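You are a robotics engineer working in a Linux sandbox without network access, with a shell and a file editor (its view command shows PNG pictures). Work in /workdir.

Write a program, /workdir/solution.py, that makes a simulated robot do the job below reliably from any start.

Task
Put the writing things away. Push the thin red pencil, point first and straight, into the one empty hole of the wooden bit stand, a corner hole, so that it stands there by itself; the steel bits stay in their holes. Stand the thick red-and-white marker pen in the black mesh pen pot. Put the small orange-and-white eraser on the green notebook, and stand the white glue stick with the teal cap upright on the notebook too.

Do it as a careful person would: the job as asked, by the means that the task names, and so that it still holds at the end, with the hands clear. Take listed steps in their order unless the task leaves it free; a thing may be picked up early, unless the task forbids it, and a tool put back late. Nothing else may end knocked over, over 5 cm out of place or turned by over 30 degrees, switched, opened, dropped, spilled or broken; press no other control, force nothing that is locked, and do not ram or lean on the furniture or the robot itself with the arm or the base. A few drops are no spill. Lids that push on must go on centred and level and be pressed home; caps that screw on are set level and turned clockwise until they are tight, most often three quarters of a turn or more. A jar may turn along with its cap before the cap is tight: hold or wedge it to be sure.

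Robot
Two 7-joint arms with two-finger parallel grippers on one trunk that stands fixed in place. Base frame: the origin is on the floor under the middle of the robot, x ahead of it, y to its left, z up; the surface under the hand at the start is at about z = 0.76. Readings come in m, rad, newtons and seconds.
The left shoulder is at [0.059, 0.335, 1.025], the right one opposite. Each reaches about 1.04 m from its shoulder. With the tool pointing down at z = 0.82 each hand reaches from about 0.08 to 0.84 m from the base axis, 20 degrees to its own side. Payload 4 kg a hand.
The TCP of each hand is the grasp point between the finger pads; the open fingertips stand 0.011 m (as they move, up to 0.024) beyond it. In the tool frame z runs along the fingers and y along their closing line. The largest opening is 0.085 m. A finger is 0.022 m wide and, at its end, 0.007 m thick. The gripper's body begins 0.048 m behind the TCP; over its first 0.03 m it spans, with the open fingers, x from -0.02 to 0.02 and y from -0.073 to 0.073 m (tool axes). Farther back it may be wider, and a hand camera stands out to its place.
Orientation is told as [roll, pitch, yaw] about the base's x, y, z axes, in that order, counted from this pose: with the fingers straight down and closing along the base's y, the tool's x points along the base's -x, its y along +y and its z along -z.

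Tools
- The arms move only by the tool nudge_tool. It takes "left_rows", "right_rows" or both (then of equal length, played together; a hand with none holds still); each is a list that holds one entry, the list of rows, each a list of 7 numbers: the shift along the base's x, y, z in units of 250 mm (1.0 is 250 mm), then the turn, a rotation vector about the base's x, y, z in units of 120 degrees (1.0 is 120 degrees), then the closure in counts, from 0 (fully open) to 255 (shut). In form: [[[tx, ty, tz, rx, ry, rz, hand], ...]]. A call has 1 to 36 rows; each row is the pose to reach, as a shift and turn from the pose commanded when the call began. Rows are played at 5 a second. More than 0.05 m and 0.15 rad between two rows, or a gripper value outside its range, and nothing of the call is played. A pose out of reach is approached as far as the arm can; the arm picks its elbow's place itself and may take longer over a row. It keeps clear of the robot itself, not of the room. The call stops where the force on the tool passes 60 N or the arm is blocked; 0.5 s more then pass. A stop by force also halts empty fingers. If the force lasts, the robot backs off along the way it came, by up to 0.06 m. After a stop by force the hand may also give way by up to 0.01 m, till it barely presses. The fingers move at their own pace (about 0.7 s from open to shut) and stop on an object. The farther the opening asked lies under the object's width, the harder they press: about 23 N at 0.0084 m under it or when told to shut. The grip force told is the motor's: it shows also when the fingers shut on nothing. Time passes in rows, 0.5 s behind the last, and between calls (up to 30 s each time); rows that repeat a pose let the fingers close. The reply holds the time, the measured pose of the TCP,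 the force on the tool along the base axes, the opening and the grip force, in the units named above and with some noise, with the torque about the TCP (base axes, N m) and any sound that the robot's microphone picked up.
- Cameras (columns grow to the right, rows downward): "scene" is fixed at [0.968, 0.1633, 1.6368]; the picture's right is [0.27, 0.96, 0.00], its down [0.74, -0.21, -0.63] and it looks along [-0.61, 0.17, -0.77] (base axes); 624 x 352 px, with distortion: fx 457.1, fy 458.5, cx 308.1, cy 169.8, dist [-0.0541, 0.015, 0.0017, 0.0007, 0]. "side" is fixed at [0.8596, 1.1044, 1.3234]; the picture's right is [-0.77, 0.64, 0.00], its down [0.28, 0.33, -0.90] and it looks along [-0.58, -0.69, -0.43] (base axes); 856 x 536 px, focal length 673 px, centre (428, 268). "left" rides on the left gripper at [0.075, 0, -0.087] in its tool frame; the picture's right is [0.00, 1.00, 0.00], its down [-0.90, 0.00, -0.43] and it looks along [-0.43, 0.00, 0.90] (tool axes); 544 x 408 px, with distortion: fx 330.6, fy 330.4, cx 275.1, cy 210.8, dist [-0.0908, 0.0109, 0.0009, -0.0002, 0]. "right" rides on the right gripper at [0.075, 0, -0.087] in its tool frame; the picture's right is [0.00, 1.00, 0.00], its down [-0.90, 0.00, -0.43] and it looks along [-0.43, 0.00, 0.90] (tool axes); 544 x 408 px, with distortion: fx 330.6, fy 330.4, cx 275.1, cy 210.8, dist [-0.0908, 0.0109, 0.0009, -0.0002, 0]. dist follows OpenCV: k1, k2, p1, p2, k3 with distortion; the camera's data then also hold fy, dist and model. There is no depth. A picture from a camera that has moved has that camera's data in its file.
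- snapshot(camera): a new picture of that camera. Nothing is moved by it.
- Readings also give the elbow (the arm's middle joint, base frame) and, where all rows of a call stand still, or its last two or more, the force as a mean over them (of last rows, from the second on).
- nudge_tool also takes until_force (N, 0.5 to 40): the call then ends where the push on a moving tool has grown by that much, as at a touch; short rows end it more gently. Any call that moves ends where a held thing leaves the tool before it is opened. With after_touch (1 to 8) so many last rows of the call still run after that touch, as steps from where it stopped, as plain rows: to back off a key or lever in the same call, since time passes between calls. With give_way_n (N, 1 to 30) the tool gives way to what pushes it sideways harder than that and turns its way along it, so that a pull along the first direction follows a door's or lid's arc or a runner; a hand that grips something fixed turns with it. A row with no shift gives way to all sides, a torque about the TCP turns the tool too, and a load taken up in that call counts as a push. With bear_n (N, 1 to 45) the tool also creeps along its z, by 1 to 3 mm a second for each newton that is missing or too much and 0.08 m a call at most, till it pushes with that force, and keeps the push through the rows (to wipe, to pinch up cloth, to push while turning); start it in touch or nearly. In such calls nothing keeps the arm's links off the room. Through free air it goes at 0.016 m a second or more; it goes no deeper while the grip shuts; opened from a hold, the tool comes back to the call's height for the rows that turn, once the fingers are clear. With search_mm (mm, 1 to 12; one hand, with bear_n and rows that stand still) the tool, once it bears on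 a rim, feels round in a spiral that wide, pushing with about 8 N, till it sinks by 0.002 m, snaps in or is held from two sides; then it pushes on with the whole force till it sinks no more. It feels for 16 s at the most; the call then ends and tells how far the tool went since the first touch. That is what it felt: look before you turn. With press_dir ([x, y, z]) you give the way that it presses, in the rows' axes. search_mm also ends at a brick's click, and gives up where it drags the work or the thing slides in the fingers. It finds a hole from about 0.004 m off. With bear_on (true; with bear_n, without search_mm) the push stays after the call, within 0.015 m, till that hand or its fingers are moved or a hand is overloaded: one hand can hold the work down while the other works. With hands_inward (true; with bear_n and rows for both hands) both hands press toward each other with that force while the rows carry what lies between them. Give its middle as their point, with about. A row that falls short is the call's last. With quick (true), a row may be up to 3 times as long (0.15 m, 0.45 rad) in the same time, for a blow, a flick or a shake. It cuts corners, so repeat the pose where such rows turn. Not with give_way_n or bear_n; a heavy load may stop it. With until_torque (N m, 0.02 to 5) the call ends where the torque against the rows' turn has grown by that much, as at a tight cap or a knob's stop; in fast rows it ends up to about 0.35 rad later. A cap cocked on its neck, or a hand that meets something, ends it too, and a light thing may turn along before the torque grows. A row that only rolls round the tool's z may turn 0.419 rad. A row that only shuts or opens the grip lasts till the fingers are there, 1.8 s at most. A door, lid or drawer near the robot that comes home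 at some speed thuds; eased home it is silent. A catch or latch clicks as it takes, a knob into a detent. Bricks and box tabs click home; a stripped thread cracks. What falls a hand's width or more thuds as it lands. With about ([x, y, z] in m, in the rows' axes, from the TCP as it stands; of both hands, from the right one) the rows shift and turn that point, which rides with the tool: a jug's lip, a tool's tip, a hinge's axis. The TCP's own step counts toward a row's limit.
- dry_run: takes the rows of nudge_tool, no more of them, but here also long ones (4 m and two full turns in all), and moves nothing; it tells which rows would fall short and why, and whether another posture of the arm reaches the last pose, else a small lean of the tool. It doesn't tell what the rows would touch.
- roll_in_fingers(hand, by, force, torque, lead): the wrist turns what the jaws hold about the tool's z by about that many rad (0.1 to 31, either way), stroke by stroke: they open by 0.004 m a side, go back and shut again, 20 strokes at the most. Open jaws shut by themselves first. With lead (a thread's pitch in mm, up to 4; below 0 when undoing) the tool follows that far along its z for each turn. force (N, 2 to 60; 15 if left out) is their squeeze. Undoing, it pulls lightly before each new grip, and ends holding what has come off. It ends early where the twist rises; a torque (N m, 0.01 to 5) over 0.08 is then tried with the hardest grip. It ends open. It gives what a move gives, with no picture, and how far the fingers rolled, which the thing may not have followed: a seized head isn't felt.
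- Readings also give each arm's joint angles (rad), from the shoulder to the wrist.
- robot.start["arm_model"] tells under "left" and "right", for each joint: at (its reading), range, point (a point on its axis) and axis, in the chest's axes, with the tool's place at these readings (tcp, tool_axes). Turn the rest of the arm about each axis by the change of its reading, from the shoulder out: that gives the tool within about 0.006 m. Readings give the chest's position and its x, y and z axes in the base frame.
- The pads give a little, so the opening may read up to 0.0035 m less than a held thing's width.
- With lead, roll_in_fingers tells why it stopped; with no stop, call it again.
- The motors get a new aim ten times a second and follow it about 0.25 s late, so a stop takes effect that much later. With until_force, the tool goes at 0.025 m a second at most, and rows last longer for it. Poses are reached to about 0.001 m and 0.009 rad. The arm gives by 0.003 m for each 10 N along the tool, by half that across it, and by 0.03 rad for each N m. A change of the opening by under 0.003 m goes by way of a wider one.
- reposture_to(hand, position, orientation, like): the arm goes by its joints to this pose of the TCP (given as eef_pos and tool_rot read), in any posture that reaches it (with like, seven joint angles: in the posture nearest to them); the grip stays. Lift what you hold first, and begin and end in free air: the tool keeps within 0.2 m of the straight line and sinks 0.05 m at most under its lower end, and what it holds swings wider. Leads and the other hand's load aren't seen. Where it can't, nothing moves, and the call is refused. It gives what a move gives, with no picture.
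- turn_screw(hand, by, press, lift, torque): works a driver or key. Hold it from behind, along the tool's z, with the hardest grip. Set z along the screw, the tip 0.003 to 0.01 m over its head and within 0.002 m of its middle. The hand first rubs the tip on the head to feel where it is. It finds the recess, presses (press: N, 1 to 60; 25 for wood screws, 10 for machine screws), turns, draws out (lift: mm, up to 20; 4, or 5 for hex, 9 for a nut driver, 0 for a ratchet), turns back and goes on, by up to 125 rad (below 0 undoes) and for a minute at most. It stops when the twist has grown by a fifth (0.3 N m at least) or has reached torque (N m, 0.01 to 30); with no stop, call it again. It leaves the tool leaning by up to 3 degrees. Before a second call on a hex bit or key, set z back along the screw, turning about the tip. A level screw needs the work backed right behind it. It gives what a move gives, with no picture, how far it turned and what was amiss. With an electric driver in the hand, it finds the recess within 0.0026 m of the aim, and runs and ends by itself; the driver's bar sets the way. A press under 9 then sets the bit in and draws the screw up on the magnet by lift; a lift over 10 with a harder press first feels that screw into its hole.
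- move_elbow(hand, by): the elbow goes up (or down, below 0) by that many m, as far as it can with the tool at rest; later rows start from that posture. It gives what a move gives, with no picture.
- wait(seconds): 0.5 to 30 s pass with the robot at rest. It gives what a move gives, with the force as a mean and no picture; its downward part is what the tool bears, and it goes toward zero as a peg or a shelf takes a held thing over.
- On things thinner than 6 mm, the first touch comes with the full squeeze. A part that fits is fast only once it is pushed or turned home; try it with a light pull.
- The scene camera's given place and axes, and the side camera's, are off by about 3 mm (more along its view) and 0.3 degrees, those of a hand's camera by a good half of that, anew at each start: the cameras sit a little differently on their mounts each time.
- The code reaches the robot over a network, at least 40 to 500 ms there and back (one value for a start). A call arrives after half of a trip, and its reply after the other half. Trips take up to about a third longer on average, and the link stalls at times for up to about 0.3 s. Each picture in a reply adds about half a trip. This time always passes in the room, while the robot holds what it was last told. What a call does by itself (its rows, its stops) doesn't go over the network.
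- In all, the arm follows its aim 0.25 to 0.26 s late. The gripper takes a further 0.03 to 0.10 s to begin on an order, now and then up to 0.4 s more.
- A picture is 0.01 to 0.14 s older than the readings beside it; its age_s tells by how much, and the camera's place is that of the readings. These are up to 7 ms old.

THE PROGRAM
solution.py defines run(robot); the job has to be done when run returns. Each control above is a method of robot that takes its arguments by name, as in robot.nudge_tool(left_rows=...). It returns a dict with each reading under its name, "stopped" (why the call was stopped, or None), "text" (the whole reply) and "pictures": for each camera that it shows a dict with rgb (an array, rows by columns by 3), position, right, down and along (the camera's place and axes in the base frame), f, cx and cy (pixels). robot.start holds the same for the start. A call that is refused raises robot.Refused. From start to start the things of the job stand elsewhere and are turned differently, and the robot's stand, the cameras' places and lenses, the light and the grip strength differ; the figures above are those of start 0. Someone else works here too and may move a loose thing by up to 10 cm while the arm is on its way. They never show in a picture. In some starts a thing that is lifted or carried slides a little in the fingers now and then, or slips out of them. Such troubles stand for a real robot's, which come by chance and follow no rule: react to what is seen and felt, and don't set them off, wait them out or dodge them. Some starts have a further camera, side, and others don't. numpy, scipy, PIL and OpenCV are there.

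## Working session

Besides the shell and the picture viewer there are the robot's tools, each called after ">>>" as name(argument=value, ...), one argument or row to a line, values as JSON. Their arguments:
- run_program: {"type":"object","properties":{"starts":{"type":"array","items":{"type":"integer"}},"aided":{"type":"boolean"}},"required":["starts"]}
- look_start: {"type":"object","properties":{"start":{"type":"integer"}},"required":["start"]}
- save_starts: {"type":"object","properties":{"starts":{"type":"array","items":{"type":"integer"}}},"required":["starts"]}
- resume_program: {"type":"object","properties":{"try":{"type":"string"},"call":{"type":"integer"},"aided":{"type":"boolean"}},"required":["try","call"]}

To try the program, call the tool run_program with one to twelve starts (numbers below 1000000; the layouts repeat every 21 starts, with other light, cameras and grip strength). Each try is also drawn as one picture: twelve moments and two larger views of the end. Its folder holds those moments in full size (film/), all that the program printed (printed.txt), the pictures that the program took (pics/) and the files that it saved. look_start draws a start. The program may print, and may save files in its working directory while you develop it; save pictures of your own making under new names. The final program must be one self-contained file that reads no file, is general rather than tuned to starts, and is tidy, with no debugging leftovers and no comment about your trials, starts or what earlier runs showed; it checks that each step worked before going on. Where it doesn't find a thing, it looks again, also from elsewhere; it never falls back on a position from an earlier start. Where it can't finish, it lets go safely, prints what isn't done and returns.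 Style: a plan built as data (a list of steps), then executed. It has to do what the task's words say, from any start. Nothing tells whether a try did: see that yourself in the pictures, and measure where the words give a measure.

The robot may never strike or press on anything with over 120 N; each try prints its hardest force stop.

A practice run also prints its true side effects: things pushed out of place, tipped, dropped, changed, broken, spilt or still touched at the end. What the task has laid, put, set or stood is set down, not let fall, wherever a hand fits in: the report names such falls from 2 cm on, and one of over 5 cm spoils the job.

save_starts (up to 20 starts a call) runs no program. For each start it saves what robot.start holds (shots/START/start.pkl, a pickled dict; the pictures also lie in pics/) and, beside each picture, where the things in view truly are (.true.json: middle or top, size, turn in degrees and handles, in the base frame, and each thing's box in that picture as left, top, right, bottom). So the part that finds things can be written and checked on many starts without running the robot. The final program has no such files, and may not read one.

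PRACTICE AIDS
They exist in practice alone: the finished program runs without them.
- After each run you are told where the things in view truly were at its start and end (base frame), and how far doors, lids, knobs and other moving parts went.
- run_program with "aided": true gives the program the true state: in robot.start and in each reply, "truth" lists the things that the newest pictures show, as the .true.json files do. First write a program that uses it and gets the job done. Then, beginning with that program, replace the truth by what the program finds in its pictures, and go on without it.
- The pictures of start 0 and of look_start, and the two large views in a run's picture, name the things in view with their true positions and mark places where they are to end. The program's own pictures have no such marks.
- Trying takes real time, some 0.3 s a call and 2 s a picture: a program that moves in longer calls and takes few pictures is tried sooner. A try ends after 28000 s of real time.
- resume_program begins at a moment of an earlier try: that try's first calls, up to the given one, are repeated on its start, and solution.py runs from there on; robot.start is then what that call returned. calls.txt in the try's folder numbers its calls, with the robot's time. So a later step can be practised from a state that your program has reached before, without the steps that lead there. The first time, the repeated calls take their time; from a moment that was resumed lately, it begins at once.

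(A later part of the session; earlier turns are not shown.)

```bash
cd /workdir && ls -la . src dev && cat src/00_head.py src/10_things.py
```

```text
.:
total 40
drwxr-xr-x  9 agent agent 4096 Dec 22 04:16 .
drwxr-xr-x 22 root  root  4096 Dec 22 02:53 ..
drwxr-xr-x  2 agent agent 4096 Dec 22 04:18 dev
drwxr-xr-x  2 agent agent 4096 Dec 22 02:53 pics
drwxr-xr-x  9 agent agent 4096 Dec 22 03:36 runs
drwxr-xr-x 82 agent agent 4096 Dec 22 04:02 shots
-rw-r--r--  1 agent agent 3866 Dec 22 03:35 solution.py
drwxr-xr-x  2 agent agent 4096 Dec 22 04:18 src
drwxr-xr-x  3 agent agent 4096 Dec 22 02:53 start0
drwxr-xr-x  2 agent agent 4096 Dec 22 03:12 view

dev:
total 44
drwxr-xr-x 2 agent agent 4096 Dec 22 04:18 .
drwxr-xr-x 9 agent agent 4096 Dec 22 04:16 ..
-rw-r--r-- 1 agent agent 1888 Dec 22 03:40 colstat.py
-rw-r--r-- 1 agent agent 1023 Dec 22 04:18 evalp.py
-rw-r--r-- 1 agent agent 2018 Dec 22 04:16 evalv.py
-rw-r--r-- 1 agent agent  272 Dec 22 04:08 io_.py
-rw-r--r-- 1 agent agent  575 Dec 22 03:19 kin0.py
-rwxr-xr-x 1 agent agent   50 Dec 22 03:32 last.sh
-rw-r--r-- 1 agent agent  782 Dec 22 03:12 mont.py
-rw-r--r-- 1 agent agent 2569 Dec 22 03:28 probe_base.py
-rw-r--r-- 1 agent agent  679 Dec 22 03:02 summ.py

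src:
total 36
drwxr-xr-x 2 agent agent 4096 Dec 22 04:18 .
drwxr-xr-x 9 agent agent 4096 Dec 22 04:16 ..
-rw-r--r-- 1 agent agent 1243 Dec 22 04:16 00_head.py
-rw-r--r-- 1 agent agent 5307 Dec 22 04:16 10_things.py
-rw-r--r-- 1 agent agent 7362 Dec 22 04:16 20_vision.py
-rw-r--r-- 1 agent agent 2347 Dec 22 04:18 25_pot.py
-rw-r--r-- 1 agent agent 1380 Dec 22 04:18 28_hand.py
"""Put the writing things away: pencil into the bit stand, marker into the pen pot,
eraser and glue stick onto the notebook.

Things are found by fitting small colour models to the pictures. Every move is chosen
with a model of the arm and of what stands on the table. The job itself is the list PLAN.
"""
import itertools
from dataclasses import dataclass, field, replace

import cv2
import numpy as np
from scipy.spatial.transform import Rotation

TABLE = 0.76
UP = np.array([0.0, 0.0, 1.0])
HANDS = ("left", "right")


class Setback(Exception):
    """A try at a step went wrong in a way that another try may mend."""


def unit(v):
    return v / np.maximum(np.linalg.norm(v, axis=-1, keepdims=True), 1e-9)


def level(yaw):
    """Level unit vector(s) with this heading."""
    yaw = np.asarray(yaw, float)
    return np.stack([np.cos(yaw), np.sin(yaw), np.zeros_like(yaw)], -1)


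def wrap(angle):
    return (angle + np.pi) % (2 * np.pi) - np.pi


def ramp(x, zero, one):
    return np.clip((x - zero) / (one - zero), 0.0, 1.0)


def apart(a, b):
    """Distance between two points as seen from above."""
    return float(np.hypot(a[0] - b[0], a[1] - b[1]))


def grid(*axes):
    return np.array(list(itertools.product(*axes)), float)


# ---------------------------------------------------------------- the things

@dataclass(frozen=True)
class Kind:
    """Size and looks of a thing. Its own x runs along its length; z points up or,
    on a round thing, toward the camera. A patch is (colour, wanted, weight, points)."""
    size: tuple
    round: bool = False
    key: str = ""           # the colour by which it is first noticed ...
    key_x: float = 0.0      # ... and where along its length that colour lies
    patches: tuple = ()


def barrel(start, end, radius, count):
    """Points on the near side of a round thing."""
    return np.array([[x, radius * np.sin(a), radius * np.cos(a)]
                     for x in np.linspace(start, end, count) for a in (-0.75, 0.0, 0.75)])


def flanks(start, end, offset, count):
    return grid(np.linspace(start, end, count), (-offset, offset), (0.0,))


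def outline(start, end, half_width, heights, count=5):
    """Points round a rectangle."""
    sides = grid(np.linspace(start, end, count), (-half_width, half_width), heights)
    return np.vstack([sides, grid((start, end), (-half_width / 3, half_width / 3), heights)])


HOLES = grid((-0.048, -0.024, 0.0, 0.024, 0.048), (-0.013, 0.013), (0.0095,))
CORNER_HOLES = HOLES[np.abs(HOLES[:, 0]) > 0.04]
HOLE_DEPTH = 0.009
BIT_HEIGHT = 0.016          # above the stand
PAINT = (-0.063, 0.0745)    # where the pencil's red paint begins and ends
POT_FLOOR = 0.005

KINDS = {
    "pencil": Kind((0.172, 0.0076, 0.0076), True, "red", 0.0, (
        ("red", True, 3.0, barrel(-0.055, 0.066, 0.003, 9)),
        ("red", True, 1.0, np.vstack([barrel(-0.061, -0.058, 0.003, 2), barrel(0.0695, 0.0725, 0.003, 2)])),
        ("red", False, 1.0, np.vstack([barrel(-0.068, -0.065, 0.003, 2), barrel(0.0765, 0.0795, 0.002, 2)])),
        ("red", False, 1.5, flanks(-0.055, 0.066, 0.008, 7)),
        ("white", True, 0.4, barrel(-0.074, -0.066, 0.002, 3)),
        ("pink", True, 0.3, barrel(-0.083, -0.080, 0.002, 2)),
        ("tan", True, 0.4, barrel(0.077, 0.083, 0.001, 3)))),
    "marker": Kind((0.135, 0.018, 0.018), True, "red", 0.043, (
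        ("red", True, 3.0, barrel(0.021, 0.064, 0.0085, 6)),
        ("white", True, 2.0, barrel(-0.056, 0.014, 0.008, 6)),
        ("red", True, 0.5, barrel(-0.065, -0.063, 0.005, 2)),
        ("red", False, 1.0, np.vstack([flanks(0.022, 0.064, 0.015, 4), flanks(0.076, 0.082, 0.003, 2)])),
        ("white", False, 0.3, flanks(-0.05, 0.01, 0.014, 4)))),
    "glue": Kind((0.097, 0.025, 0.025), True, "teal", 0.036, (
        ("teal", True, 3.0, np.vstack([barrel(0.016, 0.045, 0.0115, 4), flanks(0.018, 0.045, 0.010, 3),
                                       grid((0.047,), (0.0,), (-0.009, 0.0))])),
        ("teal", False, 1.5, np.vstack([flanks(0.018, 0.045, 0.018, 4), grid((0.055,), (-0.006, 0.006), (-0.016,))])),
        ("white", True, 0.8, np.vstack([barrel(-0.024, 0.008, 0.011, 4), barrel(-0.045, -0.040, 0.011, 2)])),
        ("white", False, 0.2, flanks(-0.044, 0.0, 0.018, 4)))),
    "eraser": Kind((0.062, 0.022, 0.012), False, "orange", -0.012, (
        ("orange", True, 3.0, outline(-0.029, 0.006, 0.009, (-0.004, 0.006), 4)),
        ("white", True, 2.0, outline(0.013, 0.028, 0.008, (0.006,), 3)),
        ("orange", False, 1.5, outline(-0.043, 0.024, 0.022, (0.0,), 5)),
        ("white", False, 0.4, outline(0.012, 0.042, 0.021, (0.0,), 3)[[0, 1, 2, 3, 4, 5, 8, 9]]))),
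    "notebook": Kind((0.21, 0.15, 0.013), False, "green", 0.0, (
        ("green", True, 2.0, outline(-0.100, 0.100, 0.068, (0.0065,), 7)),
        ("green", True, 1.0, grid(np.linspace(-0.08, 0.08, 5), (-0.045, 0.0, 0.045), (0.0065,))),
        ("green", False, 1.0, outline(-0.117, 0.117, 0.087, (0.0,), 7)))),
    "stand": Kind((0.128, 0.056, 0.019), False, "wood", 0.0, (
        ("wood", True, 2.0, outline(-0.061, 0.061, 0.0255, (0.0095,), 9)),
        ("wood", True, 1.0, grid((-0.058, -0.036, -0.012, 0.012, 0.036, 0.058), (-0.013, 0.0, 0.013), (0.0095,))),
        ("wood", False, 2.0, outline(-0.080, 0.080, 0.044, (0.0,), 7)),
        ("wood", False, 0.3, HOLES))),
    "pot": Kind((0.098, 0.08, 0.08), True),
}


@dataclass
class Thing:
    """Where a thing is: its middle and the direction of its length."""
    name: str
    centre: np.ndarray
    axis: np.ndarray
    score: float = 1.0

    @property
    def kind(self):
        return KINDS[self.name]

    @property
    def yaw(self):
        return float(np.arctan2(self.axis[1], self.axis[0]))

    @property
    def upright(self):
        return abs(self.axis[2]) > 0.7

    @property
    def height(self):
        return self.kind.size[0 if self.upright else 2]

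    @property
    def top(self):
        return self.centre[2] + self.height / 2

    @property
    def foot(self):
        return self.centre[2] - self.height / 2

    @property
    def frame(self):
        """Axes of a thing that lies flat, as columns."""
        return np.column_stack([self.axis, np.cross(UP, self.axis), UP])

    def point(self, local):
        return self.centre + np.asarray(local) @ self.frame.T

    def inset(self, points):
        """How far points lie inside the outline of a thing that lies flat."""
        local = (np.asarray(points) - self.centre) @ self.frame
        return (np.array(self.kind.size[:2]) / 2 - np.abs(local[..., :2])).min(-1)
```

```bash
cd /workdir && cat src/20_vision.py src/25_pot.py src/28_hand.py
```

```text
# ---------------------------------------------------------------- seeing

FOUND = 0.62    # a fit this good counts as a sighting
UNSEEN = 0.55   # what a hidden point adds to a fit


def colour_maps(rgb):
    """For each colour name, how much each pixel looks like it (0 to 1)."""
    hue, sat, value = cv2.split(cv2.cvtColor(rgb.astype(np.float32) / 255, cv2.COLOR_RGB2HSV))
    hue = (hue + 60) % 360 - 60
    coloured = ramp(sat * value, 0.05, 0.11)

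    def hues(low, high, soft):
        return ramp(hue, low - soft, low + soft) * ramp(hue, high + soft, high - soft) * coloured

    lit = ramp(value, 0.22, 0.36)
    maps = {
        "red": hues(-16, 15, 4) * ramp(sat, 0.38, 0.58),
        "pink": hues(-16, 17, 4) * ramp(sat, 0.18, 0.32) * lit,
        "orange": hues(15, 36, 3) * ramp(sat, 0.40, 0.56) * ramp(value, 0.36, 0.56),
        "tan": hues(20, 46, 4) * ramp(sat, 0.22, 0.40) * lit,
        "wood": hues(22, 42, 4) * ramp(sat, 0.22, 0.34) * ramp(sat, 0.82, 0.70) * ramp(value, 0.28, 0.44),
        "green": hues(85, 145, 8) * ramp(sat, 0.18, 0.30),
        "teal": hues(155, 195, 6) * ramp(sat, 0.25, 0.42),
        "white": ramp(sat, 0.38, 0.24) * ramp(value, 0.15, 0.85),
    }
    return {name: image.astype(np.float32) for name, image in maps.items()}


def sample(image, pixels):
    """The image's values at pixel positions of any shape."""
    flat = np.clip(pixels, -9, 9999).reshape(-1, 2).astype(np.float32)
    padded = np.resize(flat, (len(flat) // 1024 + 1, 1024, 2))
    values = cv2.remap(image, padded, None, cv2.INTER_LINEAR, borderMode=cv2.BORDER_CONSTANT)
    return values.reshape(-1)[:len(flat)].reshape(pixels.shape[:-1])


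class View:
    """A picture with its camera. `covered` lists corner sets of what blocks the view."""

    def __init__(self, picture, covered=()):
        self.rgb = np.asarray(picture["rgb"], np.uint8)
        self.eye = np.array(picture["position"], float)
        self.axes = np.array([picture[key] for key in ("right", "down", "along")], float)
        self.focal = np.array([picture["f"], picture.get("fy", picture["f"])], float)
        self.middle = np.array([picture["cx"], picture["cy"]], float)
        self.dist = np.array(picture.get("dist", np.zeros(5)), float)
        self.colour = colour_maps(self.rgb)
        self.open = np.ones(self.rgb.shape[:2], np.float32)
        for corners in covered:
            hull = cv2.convexHull(np.round(self.project(corners, limit=9.0)).astype(np.int32))
            cv2.fillConvexPoly(self.open, hull, 0.0)

    def project(self, points, limit=1.3):
        local = (np.asarray(points) - self.eye) @ self.axes.T
        depth = np.maximum(local[..., 2], 1e-3)
        x, y = np.clip(local[..., 0] / depth, -limit, limit), np.clip(local[..., 1] / depth, -limit, limit)
        k1, k2, p1, p2 = self.dist[:4]
        r2 = np.minimum(x * x + y * y, 2.0)
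        scale = 1 + r2 * (k1 + k2 * r2)
        u = x * scale + 2 * p1 * x * y + p2 * (r2 + 2 * x * x)
        v = y * scale + 2 * p2 * x * y + p1 * (r2 + 2 * y * y)
        return np.stack([u, v], -1) * self.focal + self.middle

    def rays(self, pixels):
        matrix = np.array([[self.focal[0], 0, self.middle[0]], [0, self.focal[1], self.middle[1]], [0, 0, 1]])
        flat = cv2.undistortPoints(np.array(pixels, float).reshape(-1, 1, 2), matrix, self.dist)[:, 0]
        return unit(np.column_stack([flat, np.ones(len(flat))]) @ self.axes)

    def on_plane(self, pixels, z):
        rays = self.rays(pixels)
        return self.eye + rays * ((z - self.eye[2]) / np.minimum(rays[:, 2:], -1e-3))

    def shows(self, points):
        """The share of these points that is in the picture and not covered."""
        return float(sample(self.open, self.project(points)).mean())

    def match(self, kind, centres, axes, tops=UP):
        """How well the picture agrees (0 to 1) with a thing of this kind at each of many poses."""
        if kind.round:
            tops = self.eye - centres
            tops = tops - axes * (tops * axes).sum(-1, keepdims=True)
        tops = unit(np.broadcast_to(tops, centres.shape))
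        frames = np.stack([axes, np.cross(tops, axes), tops], 1)
        total = 0.0
        for colour, wanted, weight, points in kind.patches:
            pixels = self.project(centres[:, None] + points @ frames)
            value, seen = sample(self.colour[colour], pixels), sample(self.open, pixels)
            agreement = seen * (value if wanted else 1 - value) + (1 - seen) * UNSEEN
            total = total + weight * np.log(0.1 + 0.9 * agreement.mean(1))
        return np.exp(total / sum(patch[2] for patch in kind.patches))


def climb(score, start, steps, shrinks=5):
    """Pattern search for the best parameters; `score` rates many sets at once."""
    best, moves = np.array(start, float), grid(*[(0, -1, 1)] * len(steps)) * steps
    for _ in range(40):
        scores = score(best + moves)
        index = int(np.argmax(scores))
        best = best + moves[index]
        if index == 0:
            moves, shrinks = moves / 2, shrinks - 1
            if shrinks == 0:
                break
    return best, float(scores[index])


def in_workspace(points):
    return (points[..., 0] > 0.15) & (points[..., 0] < 1.2) & (np.abs(points[..., 1]) < 1.2)


def find(view, name, support=TABLE, upright=False, near=None, within=0.15):
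    """The best fit of a thing that rests at the height `support`, or None."""
    kind = KINDS[name]
    z = support + kind.size[0 if upright else 2] / 2
    mask = (view.colour[kind.key] * view.open > 0.5).astype(np.uint8)
    _, labels, stats, _ = cv2.connectedComponentsWithStats(mask)
    if len(rows) < 4:
        return None
    seeds = view.on_plane(np.column_stack([columns, rows]), z + (kind.key_x if upright else 0.0))
    pixel_area = (np.linalg.norm(seeds - view.eye, axis=1) / view.focal[0]) ** 2
    keep = in_workspace(seeds) & (stats[labels[rows, columns], cv2.CC_STAT_AREA] * pixel_area < 0.06)
    if near is not None:
        keep &= np.linalg.norm(seeds[:, :2] - near[:2], axis=1) < within + abs(kind.key_x)
    if not keep.any():
        return None
    cell = max(0.005, kind.size[1] / 5)
    seeds = seeds[keep]
    seeds = seeds[np.unique(np.round(seeds[:, :2] / cell), axis=0, return_index=True)[1], :2]
    seeds = seeds[::len(seeds) // 700 + 1]
    yaws = [0.0] if upright else np.linspace(-np.pi, np.pi, 60 if name == "pencil" else 24, endpoint=False)

    def poses(params):
        axes = np.tile(UP, (len(params), 1)) if upright else level(params[:, 2])
        return np.column_stack([params[:, :2], np.full(len(params), z)]), axes

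    def score(params):
        return view.match(kind, *poses(params))

    guesses = np.column_stack([np.repeat(seeds, len(yaws), 0), np.tile(yaws, len(seeds))])
    if not upright:
        guesses[:, :2] -= kind.key_x * level(guesses[:, 2])[:, :2]
    scores = score(guesses)
    fits = []
    for _ in range(4):
        guess = guesses[np.argmax(scores)]
        fits.append(climb(score, guess, [0.004, 0.004, 0.06]))
        alike = np.linalg.norm(guesses[:, :2] - guess[:2], axis=1) < 0.03
        scores[alike & (np.abs(wrap(guesses[:, 2] - guess[2])) < 0.8)] = 0.0
    params, quality = max(fits, key=lambda fit: fit[1])
    centres, axes = poses(params[None])
    return Thing(name, centres[0], axes[0], quality)


def ring_strength(view, xs, ys, z, radius):
    """For each place of a grid, how clearly a level ring of this radius shows round it."""
    cell = xs[1] - xs[0]
    plane = np.stack([*np.meshgrid(xs, ys, indexing="ij"), np.full((len(xs), len(ys)), z)], -1)
    pixels = view.project(plane)
    shade = np.log(view.rgb.astype(np.float32).mean(2) + 12)
    shade = cv2.GaussianBlur(sample(cv2.GaussianBlur(shade, (0, 0), 0.7), pixels), (0, 0), 0.6)
    dull = 1 - np.max([view.colour[name] for name in ("red", "orange", "wood", "green", "teal")], axis=0)
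    seen = cv2.erode(sample(view.open, pixels), np.ones((5, 5)))
    along_x, along_y = np.gradient(shade)
    weight = seen * sample(dull, pixels) / (along_x ** 2 + along_y ** 2 + 0.035 ** 2)
    offsets = np.arange(-int(radius / cell) - 4, int(radius / cell) + 5) * cell
    dx, dy = np.meshgrid(offsets, offsets, indexing="ij")
    ring = np.exp(-0.5 * ((np.hypot(dx, dy) - radius) / 0.0018) ** 2)
    ring, turn = ring / ring.sum(), 2 * np.arctan2(dy, dx)
    return (cv2.filter2D((along_x ** 2 - along_y ** 2) * weight, -1, ring * np.cos(turn), borderType=0)
            + cv2.filter2D(2 * along_x * along_y * weight, -1, ring * np.sin(turn), borderType=0))


def find_pot(views, near=None, within=0.15, avoid=()):
    """The black pot hardly differs from the table; its rim and its foot show as rings."""
    height, cell = KINDS["pot"].size[0], 0.002
    if near is None:
        xs, ys = np.arange(0.15, 1.1, cell), np.arange(-0.9, 1.1, cell)
    else:
        xs, ys = (np.arange(c - within - 0.05, c + within + 0.05, cell) for c in near[:2])
    total = 0.0
    for view in views:
        rim = ring_strength(view, xs, ys, TABLE + height - 0.002, 0.0385)
        foot = ring_strength(view, xs, ys, TABLE + 0.003, 0.036)
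        slack = np.ones((3, 3) if len(views) == 1 else (5, 5))
        strength = np.maximum(0.7 * rim + 0.3 * cv2.dilate(foot, np.ones((3, 3))), 0)
        total = total + cv2.GaussianBlur(cv2.dilate(strength, slack), (0, 0), 1.0)
    for place in avoid:
        total[np.hypot(xs[:, None] - place[0], ys - place[1]) < 0.04] = 0.0
    i, j = np.unravel_index(np.argmax(total), total.shape)
    if DEBUG is not None: DEBUG.update(total=total, xs=xs, ys=ys)
    return Thing("pot", np.array([xs[i], ys[j], TABLE + height / 2]), UP, float(total[i, j]))

DEBUG = {}

# ---------------------------------------------------------------- the hand

MAX_OPENING = 0.085
PAD_HALF_WIDTH = 0.011


def tool_frame(yaw, tilt):
    """Tool axes (columns) with a level closing line. The camera's side faces `yaw`; with
    `tilt` above 0 the fingers point that way too and the camera is on top."""
    yaw, tilt = np.broadcast_arrays(yaw, tilt)
    ahead, tilt = level(yaw), tilt[..., None]
    x, z = np.cos(tilt) * ahead + np.sin(tilt) * UP, np.sin(tilt) * ahead - np.cos(tilt) * UP
    return np.stack([x, np.cross(z, x), z], -1)


def fingertip(opening):
    """How far the fingertips stand beyond the TCP."""
    return float(np.interp(opening, [0.0, 0.018, 0.031, 0.045, 0.065, 0.085],
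                           [0.0243, 0.0242, 0.0234, 0.0218, 0.0177, 0.011]))


def finger_corners(opening):
    """Corner sets, in the tool frame, of the parts of the fingers that the hand's camera sees."""
    tip, gap = fingertip(opening), opening / 2
    pad = grid((-0.012, 0.012), (gap - 0.001, gap + 0.009), (tip + 0.001, tip - 0.04))
    joint = grid((-0.014, 0.014), (gap, gap + 0.018), (tip - 0.028, tip - 0.06))
    link = np.vstack([grid((-0.015, 0.015), (gap + 0.012, gap + 0.026), (tip - 0.038,)),
                      grid((-0.02, 0.02), (0.004, 0.075), (-0.055,))])
    return [part * [1, side, 1] for part in (pad, joint, link) for side in (-1, 1)]
```

```bash
cd /workdir && cat dev/probe_base.py dev/evalv.py dev/evalp.py dev/io_.py dev/mont.py dev/summ.py; cat solution.py | tail -80
```

```text
import numpy as np, time, cv2
from scipy.spatial.transform import Rotation as Rot, Slerp
R0=np.diag([-1.,1.,-1.])
def Rof(rpy): return Rot.from_euler('xyz',rpy).as_matrix()@R0
def rpy(R): return Rot.from_matrix(R@R0.T).as_euler('xyz').tolist()
def frame(z,x):
    z=np.array(z,float); z/=np.linalg.norm(z); x=np.array(x,float); x=x-z*(x@z); x/=np.linalg.norm(x)
    return np.column_stack([x,np.cross(z,x),z])
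class B:
    def __init__(s,robot):
        s.r=robot; s.last=robot.start; s.g={'left':0,'right':0}
        s.cmd={h:s.pose(h) for h in s.g}
    def pose(s,h): return np.array(s.last[h+'_eef_pos']),Rof(s.last[h+'_tool_rot'])
    def rows(s,h,p,R,g=None,step=0.04,turn=0.12,hold=0):
        p0,Ra=s.cmd[h]; d=np.array(p)-p0; w=Rot.from_matrix(R@Ra.T).as_rotvec()
        n=max(1,int(np.ceil(max(np.linalg.norm(d)/step,np.linalg.norm(w)/turn))))
        g=s.g[h] if g is None else g
        return [[*(d*min(k,n)/n/0.25),*(w*min(k,n)/n/np.radians(120)),g] for k in range(1,n+1+hold)]
    def move(s,h,p,R=None,g=None,step=0.04,turn=0.12,hold=0,show=False,**kw):
        R=s.cmd[h][1] if R is None else R
        rows=[[float(v) for v in r] for r in s.rows(h,p,R,g,step,turn,hold)]
        t=time.time()
        s.last=s.r.nudge_tool(**{h+'_rows':[rows]},**kw)
        if g is not None: s.g[h]=g
        s.cmd[h]=s.pose(h) if (s.last['stopped'] or kw) else (np.array(p,float),R)
        L=s.last
        if show: print(L['text'])
        print('move',h,len(rows),'t',L['time_s'],'pos',L[h+'_eef_pos'],'err',np.round((s.pose(h)[0]-p)*1000,1),'F',L[h+'_force'],'T',L[h+'_torque'],'w',L[h+'_width'],L[h+'_finger_force'],'stop',L['stopped'],list(L.get('pictures',{})))
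        return L
    def repost(s,h,p,R,**kw):
        s.last=s.r.reposture_to(hand=h,position=[float(v) for v in p],orientation=rpy(R),**kw); s.cmd[h]=s.pose(h)
        L=s.last
        print('repost',h,'t',L['time_s'],'err',np.round((s.pose(h)[0]-p)*1000,1),np.round(Rot.from_matrix(s.pose(h)[1]@R.T).as_rotvec(),4),L[h+'_joint angles'],L['stopped'])
        return L
    def snap(s,c):
        r=s.r.snapshot(camera=c); return r
def tool(a,t):
    return Rot.from_euler('ZY',[np.radians(a),-np.radians(t)]).as_matrix()@np.diag([1.,-1,-1])
def tr(r,n):
    for t in r['truth']:
        if t['name'].startswith(n): return t
def go(b,h,p,a0,t0,a1,t1,**kw):
    p0=b.cmd[h][0]; n=int(max(abs(a1-a0),abs(t1-t0))/45)+1
    for k in range(1,n+1):
        s=k/n; b.move(h,p0+(np.array(p)-p0)*s,tool(a0+(a1-a0)*s,t0+(t1-t0)*s),**kw)
        print('      q',b.last[h+'_joint angles'],b.last[h+'_elbow'])
import sys,os,time; sys.path.insert(0,'dev')
from summ import *
exec(''.join(open(f'src/{f}').read() for f in sorted(os.listdir('src')) if f<'29'))
NAMES={'pencil':'pencil','marker':'marker pen','glue':'glue stick','eraser':'eraser','notebook':'notebook','stand':'bit stand'}
def starts(): return sorted(int(s) for s in os.listdir('shots'))
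def truthall(s):
    T=truth(s)
    if 'bit stand' not in T:
        h=T['stand hole for the size eight star bit']; a=np.radians(h['yaw']); 
        T['bit stand']={'centre':list(np.array(h['top'])+0.048*level(a)+0.013*level(a+np.pi/2)),'yaw':h['yaw']}
    return T
if __name__=='__main__':
    names=sys.argv[1].split(','); res=[]
    for s in starts()[::int(sys.argv[2]) if len(sys.argv)>2 else 1]:
        d=pickle.load(open(f'shots/{s}/start.pkl','rb')); T=truthall(s)
        for cam,c in d['pictures'].items():
            v=View(c)
            for n in names:
                t0=time.time(); f=find(v,n,upright=n=='glue'); dt=time.time()-t0
                t=T[NAMES[n]]; ty=np.radians(t['yaw'])+(np.pi/2 if n=='notebook' else 0)
                if f is None: res.append((n,cam,s,0,9,0,dt,0,0)); continue
                dy=wrap(f.yaw-ty) if n in('pencil','marker','eraser') else wrap(2*(f.yaw-ty))/2 if n!='glue' else 0
                res.append((n,cam,s,f.score,apart(f.centre,t['centre']),np.degrees(dy),dt,*f.centre[:2]))
    for n in names:
        for cam in ('left','right','scene','side'):
            r=[x for x in res if x[0]==n and x[1]==cam]; g=[x for x in r if x[4]<0.035]; b=[x for x in r if x[4]>=0.035]
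            gg=[x for x in g if x[3]>0.62]
            p=lambda a,q,k=2:' '.join(f'{y:.{k}f}' for y in np.percentile(a,q)) if len(a) else '-'
            print(f'{n:8s} {cam:5s} good {len(g):2d}/{len(r)} score',p([x[3] for x in g],[0,10,50]),'| err mm',p([x[4]*1e3 for x in gg],[50,90,100],1),'yaw',p([abs(x[5]) for x in gg],[50,90,100],1),'| false',[(x[2],round(x[3],2)) for x in sorted(b,key=lambda x:-x[3])[:3]],'t',p([x[6] for x in r],[50,100]))
from evalv import *
from mont import *
R0=np.diag([-1.,1,-1])
def mkview(d,cam):
    cov=[]
    if cam in HANDS:
        R=Rotation.from_euler('xyz',d[cam+'_tool_rot']).as_matrix()@R0
        cov=[np.array(d[cam+'_eef_pos'])+c@R.T for c in finger_corners(d[cam+'_width'])]
    return View(d['pictures'][cam],cov)
if __name__=='__main__':
  for s in starts()[::2]:
    d=pickle.load(open(f'shots/{s}/start.pkl','rb')); P=np.array(truthall(s)['pen pot']['centre'])
    out=f'{s:6d}'; tot=0
    for cam in ('left','right','scene','side'):
        v=mkview(d,cam); f=find_pot([v]); D=DEBUG; m=np.hypot(D['xs'][:,None]-P[0],D['ys']-P[1])
        out+=f" | {D['total'][m<0.015].max():.2f} {D['total'][m>0.03].max():.2f}"
    t0=time.time(); f=find_pot([mkview(d,c) for c in ('left','right','scene')]); t=DEBUG['total']; k=np.unravel_index(np.argmax(t*(m>0.03)),t.shape)
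    print(out,f"|| {f.score:.2f} err {apart(f.centre,P)*1e3:.0f} next {t[k]:.2f} at {D['xs'][k[0]]-P[0]:.2f},{D['ys'][k[1]]-P[1]:.2f} t {time.time()-t0:.1f}")
import json, cv2, numpy as np, pickle, glob
def load(png):
    c=json.load(open(png[:-4]+'.json'))
    for k in ('position','right','down','along','dist'):
        if k in c: c[k]=np.array(c[k],float)
    c['rgb']=np.ascontiguousarray(cv2.imread(png)[...,::-1]); return c
import pickle, sys, numpy as np, cv2
def mont(ims, cols, labels=None):
    h=max(i.shape[0] for i in ims); w=max(i.shape[1] for i in ims)
    rows=(len(ims)+cols-1)//cols
    M=np.zeros((rows*h,cols*w,3),np.uint8)
    for k,i in enumerate(ims):
        r,c=divmod(k,cols)
        M[r*h:r*h+i.shape[0],c*w:c*w+i.shape[1]]=i
        if labels: cv2.putText(M,str(labels[k]),(c*w+4,r*h+16),0,0.55,(255,255,0),1,cv2.LINE_AA)
    return M
def save(p,M): cv2.imwrite(p,M[...,::-1])
if __name__=='__main__':
    cam=sys.argv[1]; out=sys.argv[2]; cols=int(sys.argv[3]); ss=sys.argv[4:]
    ims=[];L=[]
    for s in ss:
        d=pickle.load(open(f'shots/{s}/start.pkl','rb'))
        if cam in d['pictures']: ims.append(d['pictures'][cam]['rgb']); L.append(s)
    save(out,mont(ims,cols,L))
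import pickle, json, glob, sys, numpy as np
def truth(s):
    T={}
    for f in glob.glob(f'shots/{s}/pics/*.true.json'):
        for t in json.load(open(f))['things']:
            T.setdefault(t['name'],t)
    return T
if __name__=='__main__':
  for s in map(int,sys.argv[1:]):
    d=pickle.load(open(f'shots/{s}/start.pkl','rb'))
    T=truth(s)
    print('==',s,list(d['pictures']),'L',d['left_eef_pos'],d['left_tool_rot'],'R',d['right_eef_pos'],d['right_tool_rot'],d['chest position'])
    for n,t in T.items():
        if n.endswith('bit') and 'hole' not in n: continue
        print('   ',n,t.get('centre',t.get('top')),t['size'],t['yaw'],t.get('tilt'),t.get('foot_top_z'))
import numpy as np, time, cv2
from scipy.spatial.transform import Rotation as Rot, Slerp
R0=np.diag([-1.,1.,-1.])
def Rof(rpy): return Rot.from_euler('xyz',rpy).as_matrix()@R0
def rpy(R): return Rot.from_matrix(R@R0.T).as_euler('xyz').tolist()
def frame(z,x):
    z=np.array(z,float); z/=np.linalg.norm(z); x=np.array(x,float); x=x-z*(x@z); x/=np.linalg.norm(x)
    return np.column_stack([x,np.cross(z,x),z])
class B:
    def __init__(s,robot):
        s.r=robot; s.last=robot.start; s.g={'left':0,'right':0}
        s.cmd={h:s.pose(h) for h in s.g}
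    def pose(s,h): return np.array(s.last[h+'_eef_pos']),Rof(s.last[h+'_tool_rot'])
    def rows(s,h,p,R,g=None,step=0.04,turn=0.12,hold=0):
        p0,Ra=s.cmd[h]; d=np.array(p)-p0; w=Rot.from_matrix(R@Ra.T).as_rotvec()
        n=max(1,int(np.ceil(max(np.linalg.norm(d)/step,np.linalg.norm(w)/turn))))
        g=s.g[h] if g is None else g
        return [[*(d*min(k,n)/n/0.25),*(w*min(k,n)/n/np.radians(120)),g] for k in range(1,n+1+hold)]
    def move(s,h,p,R=None,g=None,step=0.04,turn=0.12,hold=0,show=False,**kw):
        R=s.cmd[h][1] if R is None else R
        rows=[[float(v) for v in r] for r in s.rows(h,p,R,g,step,turn,hold)]
        t=time.time()
        s.last=s.r.nudge_tool(**{h+'_rows':[rows]},**kw)
        if g is not None: s.g[h]=g
        s.cmd[h]=s.pose(h) if (s.last['stopped'] or kw) else (np.array(p,float),R)
        L=s.last
        if show: print(L['text'])
        print('move',h,len(rows),'t',L['time_s'],'pos',L[h+'_eef_pos'],'err',np.round((s.pose(h)[0]-p)*1000,1),'F',L[h+'_force'],'T',L[h+'_torque'],'w',L[h+'_width'],L[h+'_finger_force'],'stop',L['stopped'],list(L.get('pictures',{})))
        return L
    def repost(s,h,p,R,**kw):
        s.last=s.r.reposture_to(hand=h,position=[float(v) for v in p],orientation=rpy(R),**kw); s.cmd[h]=s.pose(h)
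        L=s.last
        print('repost',h,'t',L['time_s'],'err',np.round((s.pose(h)[0]-p)*1000,1),np.round(Rot.from_matrix(s.pose(h)[1]@R.T).as_rotvec(),4),L[h+'_joint angles'],L['stopped'])
        return L
    def snap(s,c):
        r=s.r.snapshot(camera=c); return r
def tool(a,t):
    return Rot.from_euler('ZY',[np.radians(a),-np.radians(t)]).as_matrix()@np.diag([1.,-1,-1])
def tr(r,n):
    for t in r['truth']:
        if t['name'].startswith(n): return t
def go(b,h,p,a0,t0,a1,t1,**kw):
    p0=b.cmd[h][0]; n=int(max(abs(a1-a0),abs(t1-t0))/45)+1
    for k in range(1,n+1):
        s=k/n; b.move(h,p0+(np.array(p)-p0)*s,tool(a0+(a1-a0)*s,t0+(t1-t0)*s),**kw)
        print('      q',b.last[h+'_joint angles'],b.last[h+'_elbow'])
def run(robot):
    b=B(robot); h='left'; b.g[h]=255
    def rep(tag,cam='side'):
        r=b.snap(cam); t=tr(r,'pencil'); s=tr(r,'bit stand'); print('  ',tag,t and (t['centre'],t['yaw'],t['tilt'],t['foot_top_z']),s and s['centre']); return r
    tl=np.array([0.063023,0,0.09233515]); H=np.array([0.407,0.428,0.77]); R2=tool(0,-45)
    def tip():
        p,R=b.pose(h); return np.round((p+R@tl-H)*1000,1)
    def above(off):
        b.move(h,b.cmd[h][0]+[0,0,0.014-tip()[2]/1000],R2,step=0.01)
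        b.move(h,H+[off[0]/1000,off[1]/1000,0.013]-R2@tl,R2,hold=1)
        print('  above',off,tip())
    for off in ((0,1.5),(0,-2.5),(2.5,0),(-3.2,0),(0,3.5)):
        above(off)
        b.move(h,b.cmd[h][0]+[0,0,-0.016],R2,until_force=4,step=0.002)
        print('  touch',off,tip(),b.last['left_force'],[b.last[k] for k in b.last if 'sound' in k or 'hear' in k])
    rep('x')
    above((3,3.5))
    b.move(h,b.cmd[h][0]+[0,0,-0.016],R2,until_force=3,step=0.002); print('  touch',tip())
    b.move(h,b.cmd[h][0],R2,hold=2,bear_n=6,search_mm=6,press_dir=[0,0,-1],show=True); print('  search',tip())
    rep('searched',h)
    b.move(h,b.cmd[h][0],g=190,hold=3)
    b.move(h,b.cmd[h][0]+[0,0.012,0],step=0.003); rep('pushed sideways',h)
    b.move(h,b.cmd[h][0]+[0,-0.012,0],step=0.003); rep('back',h)
```

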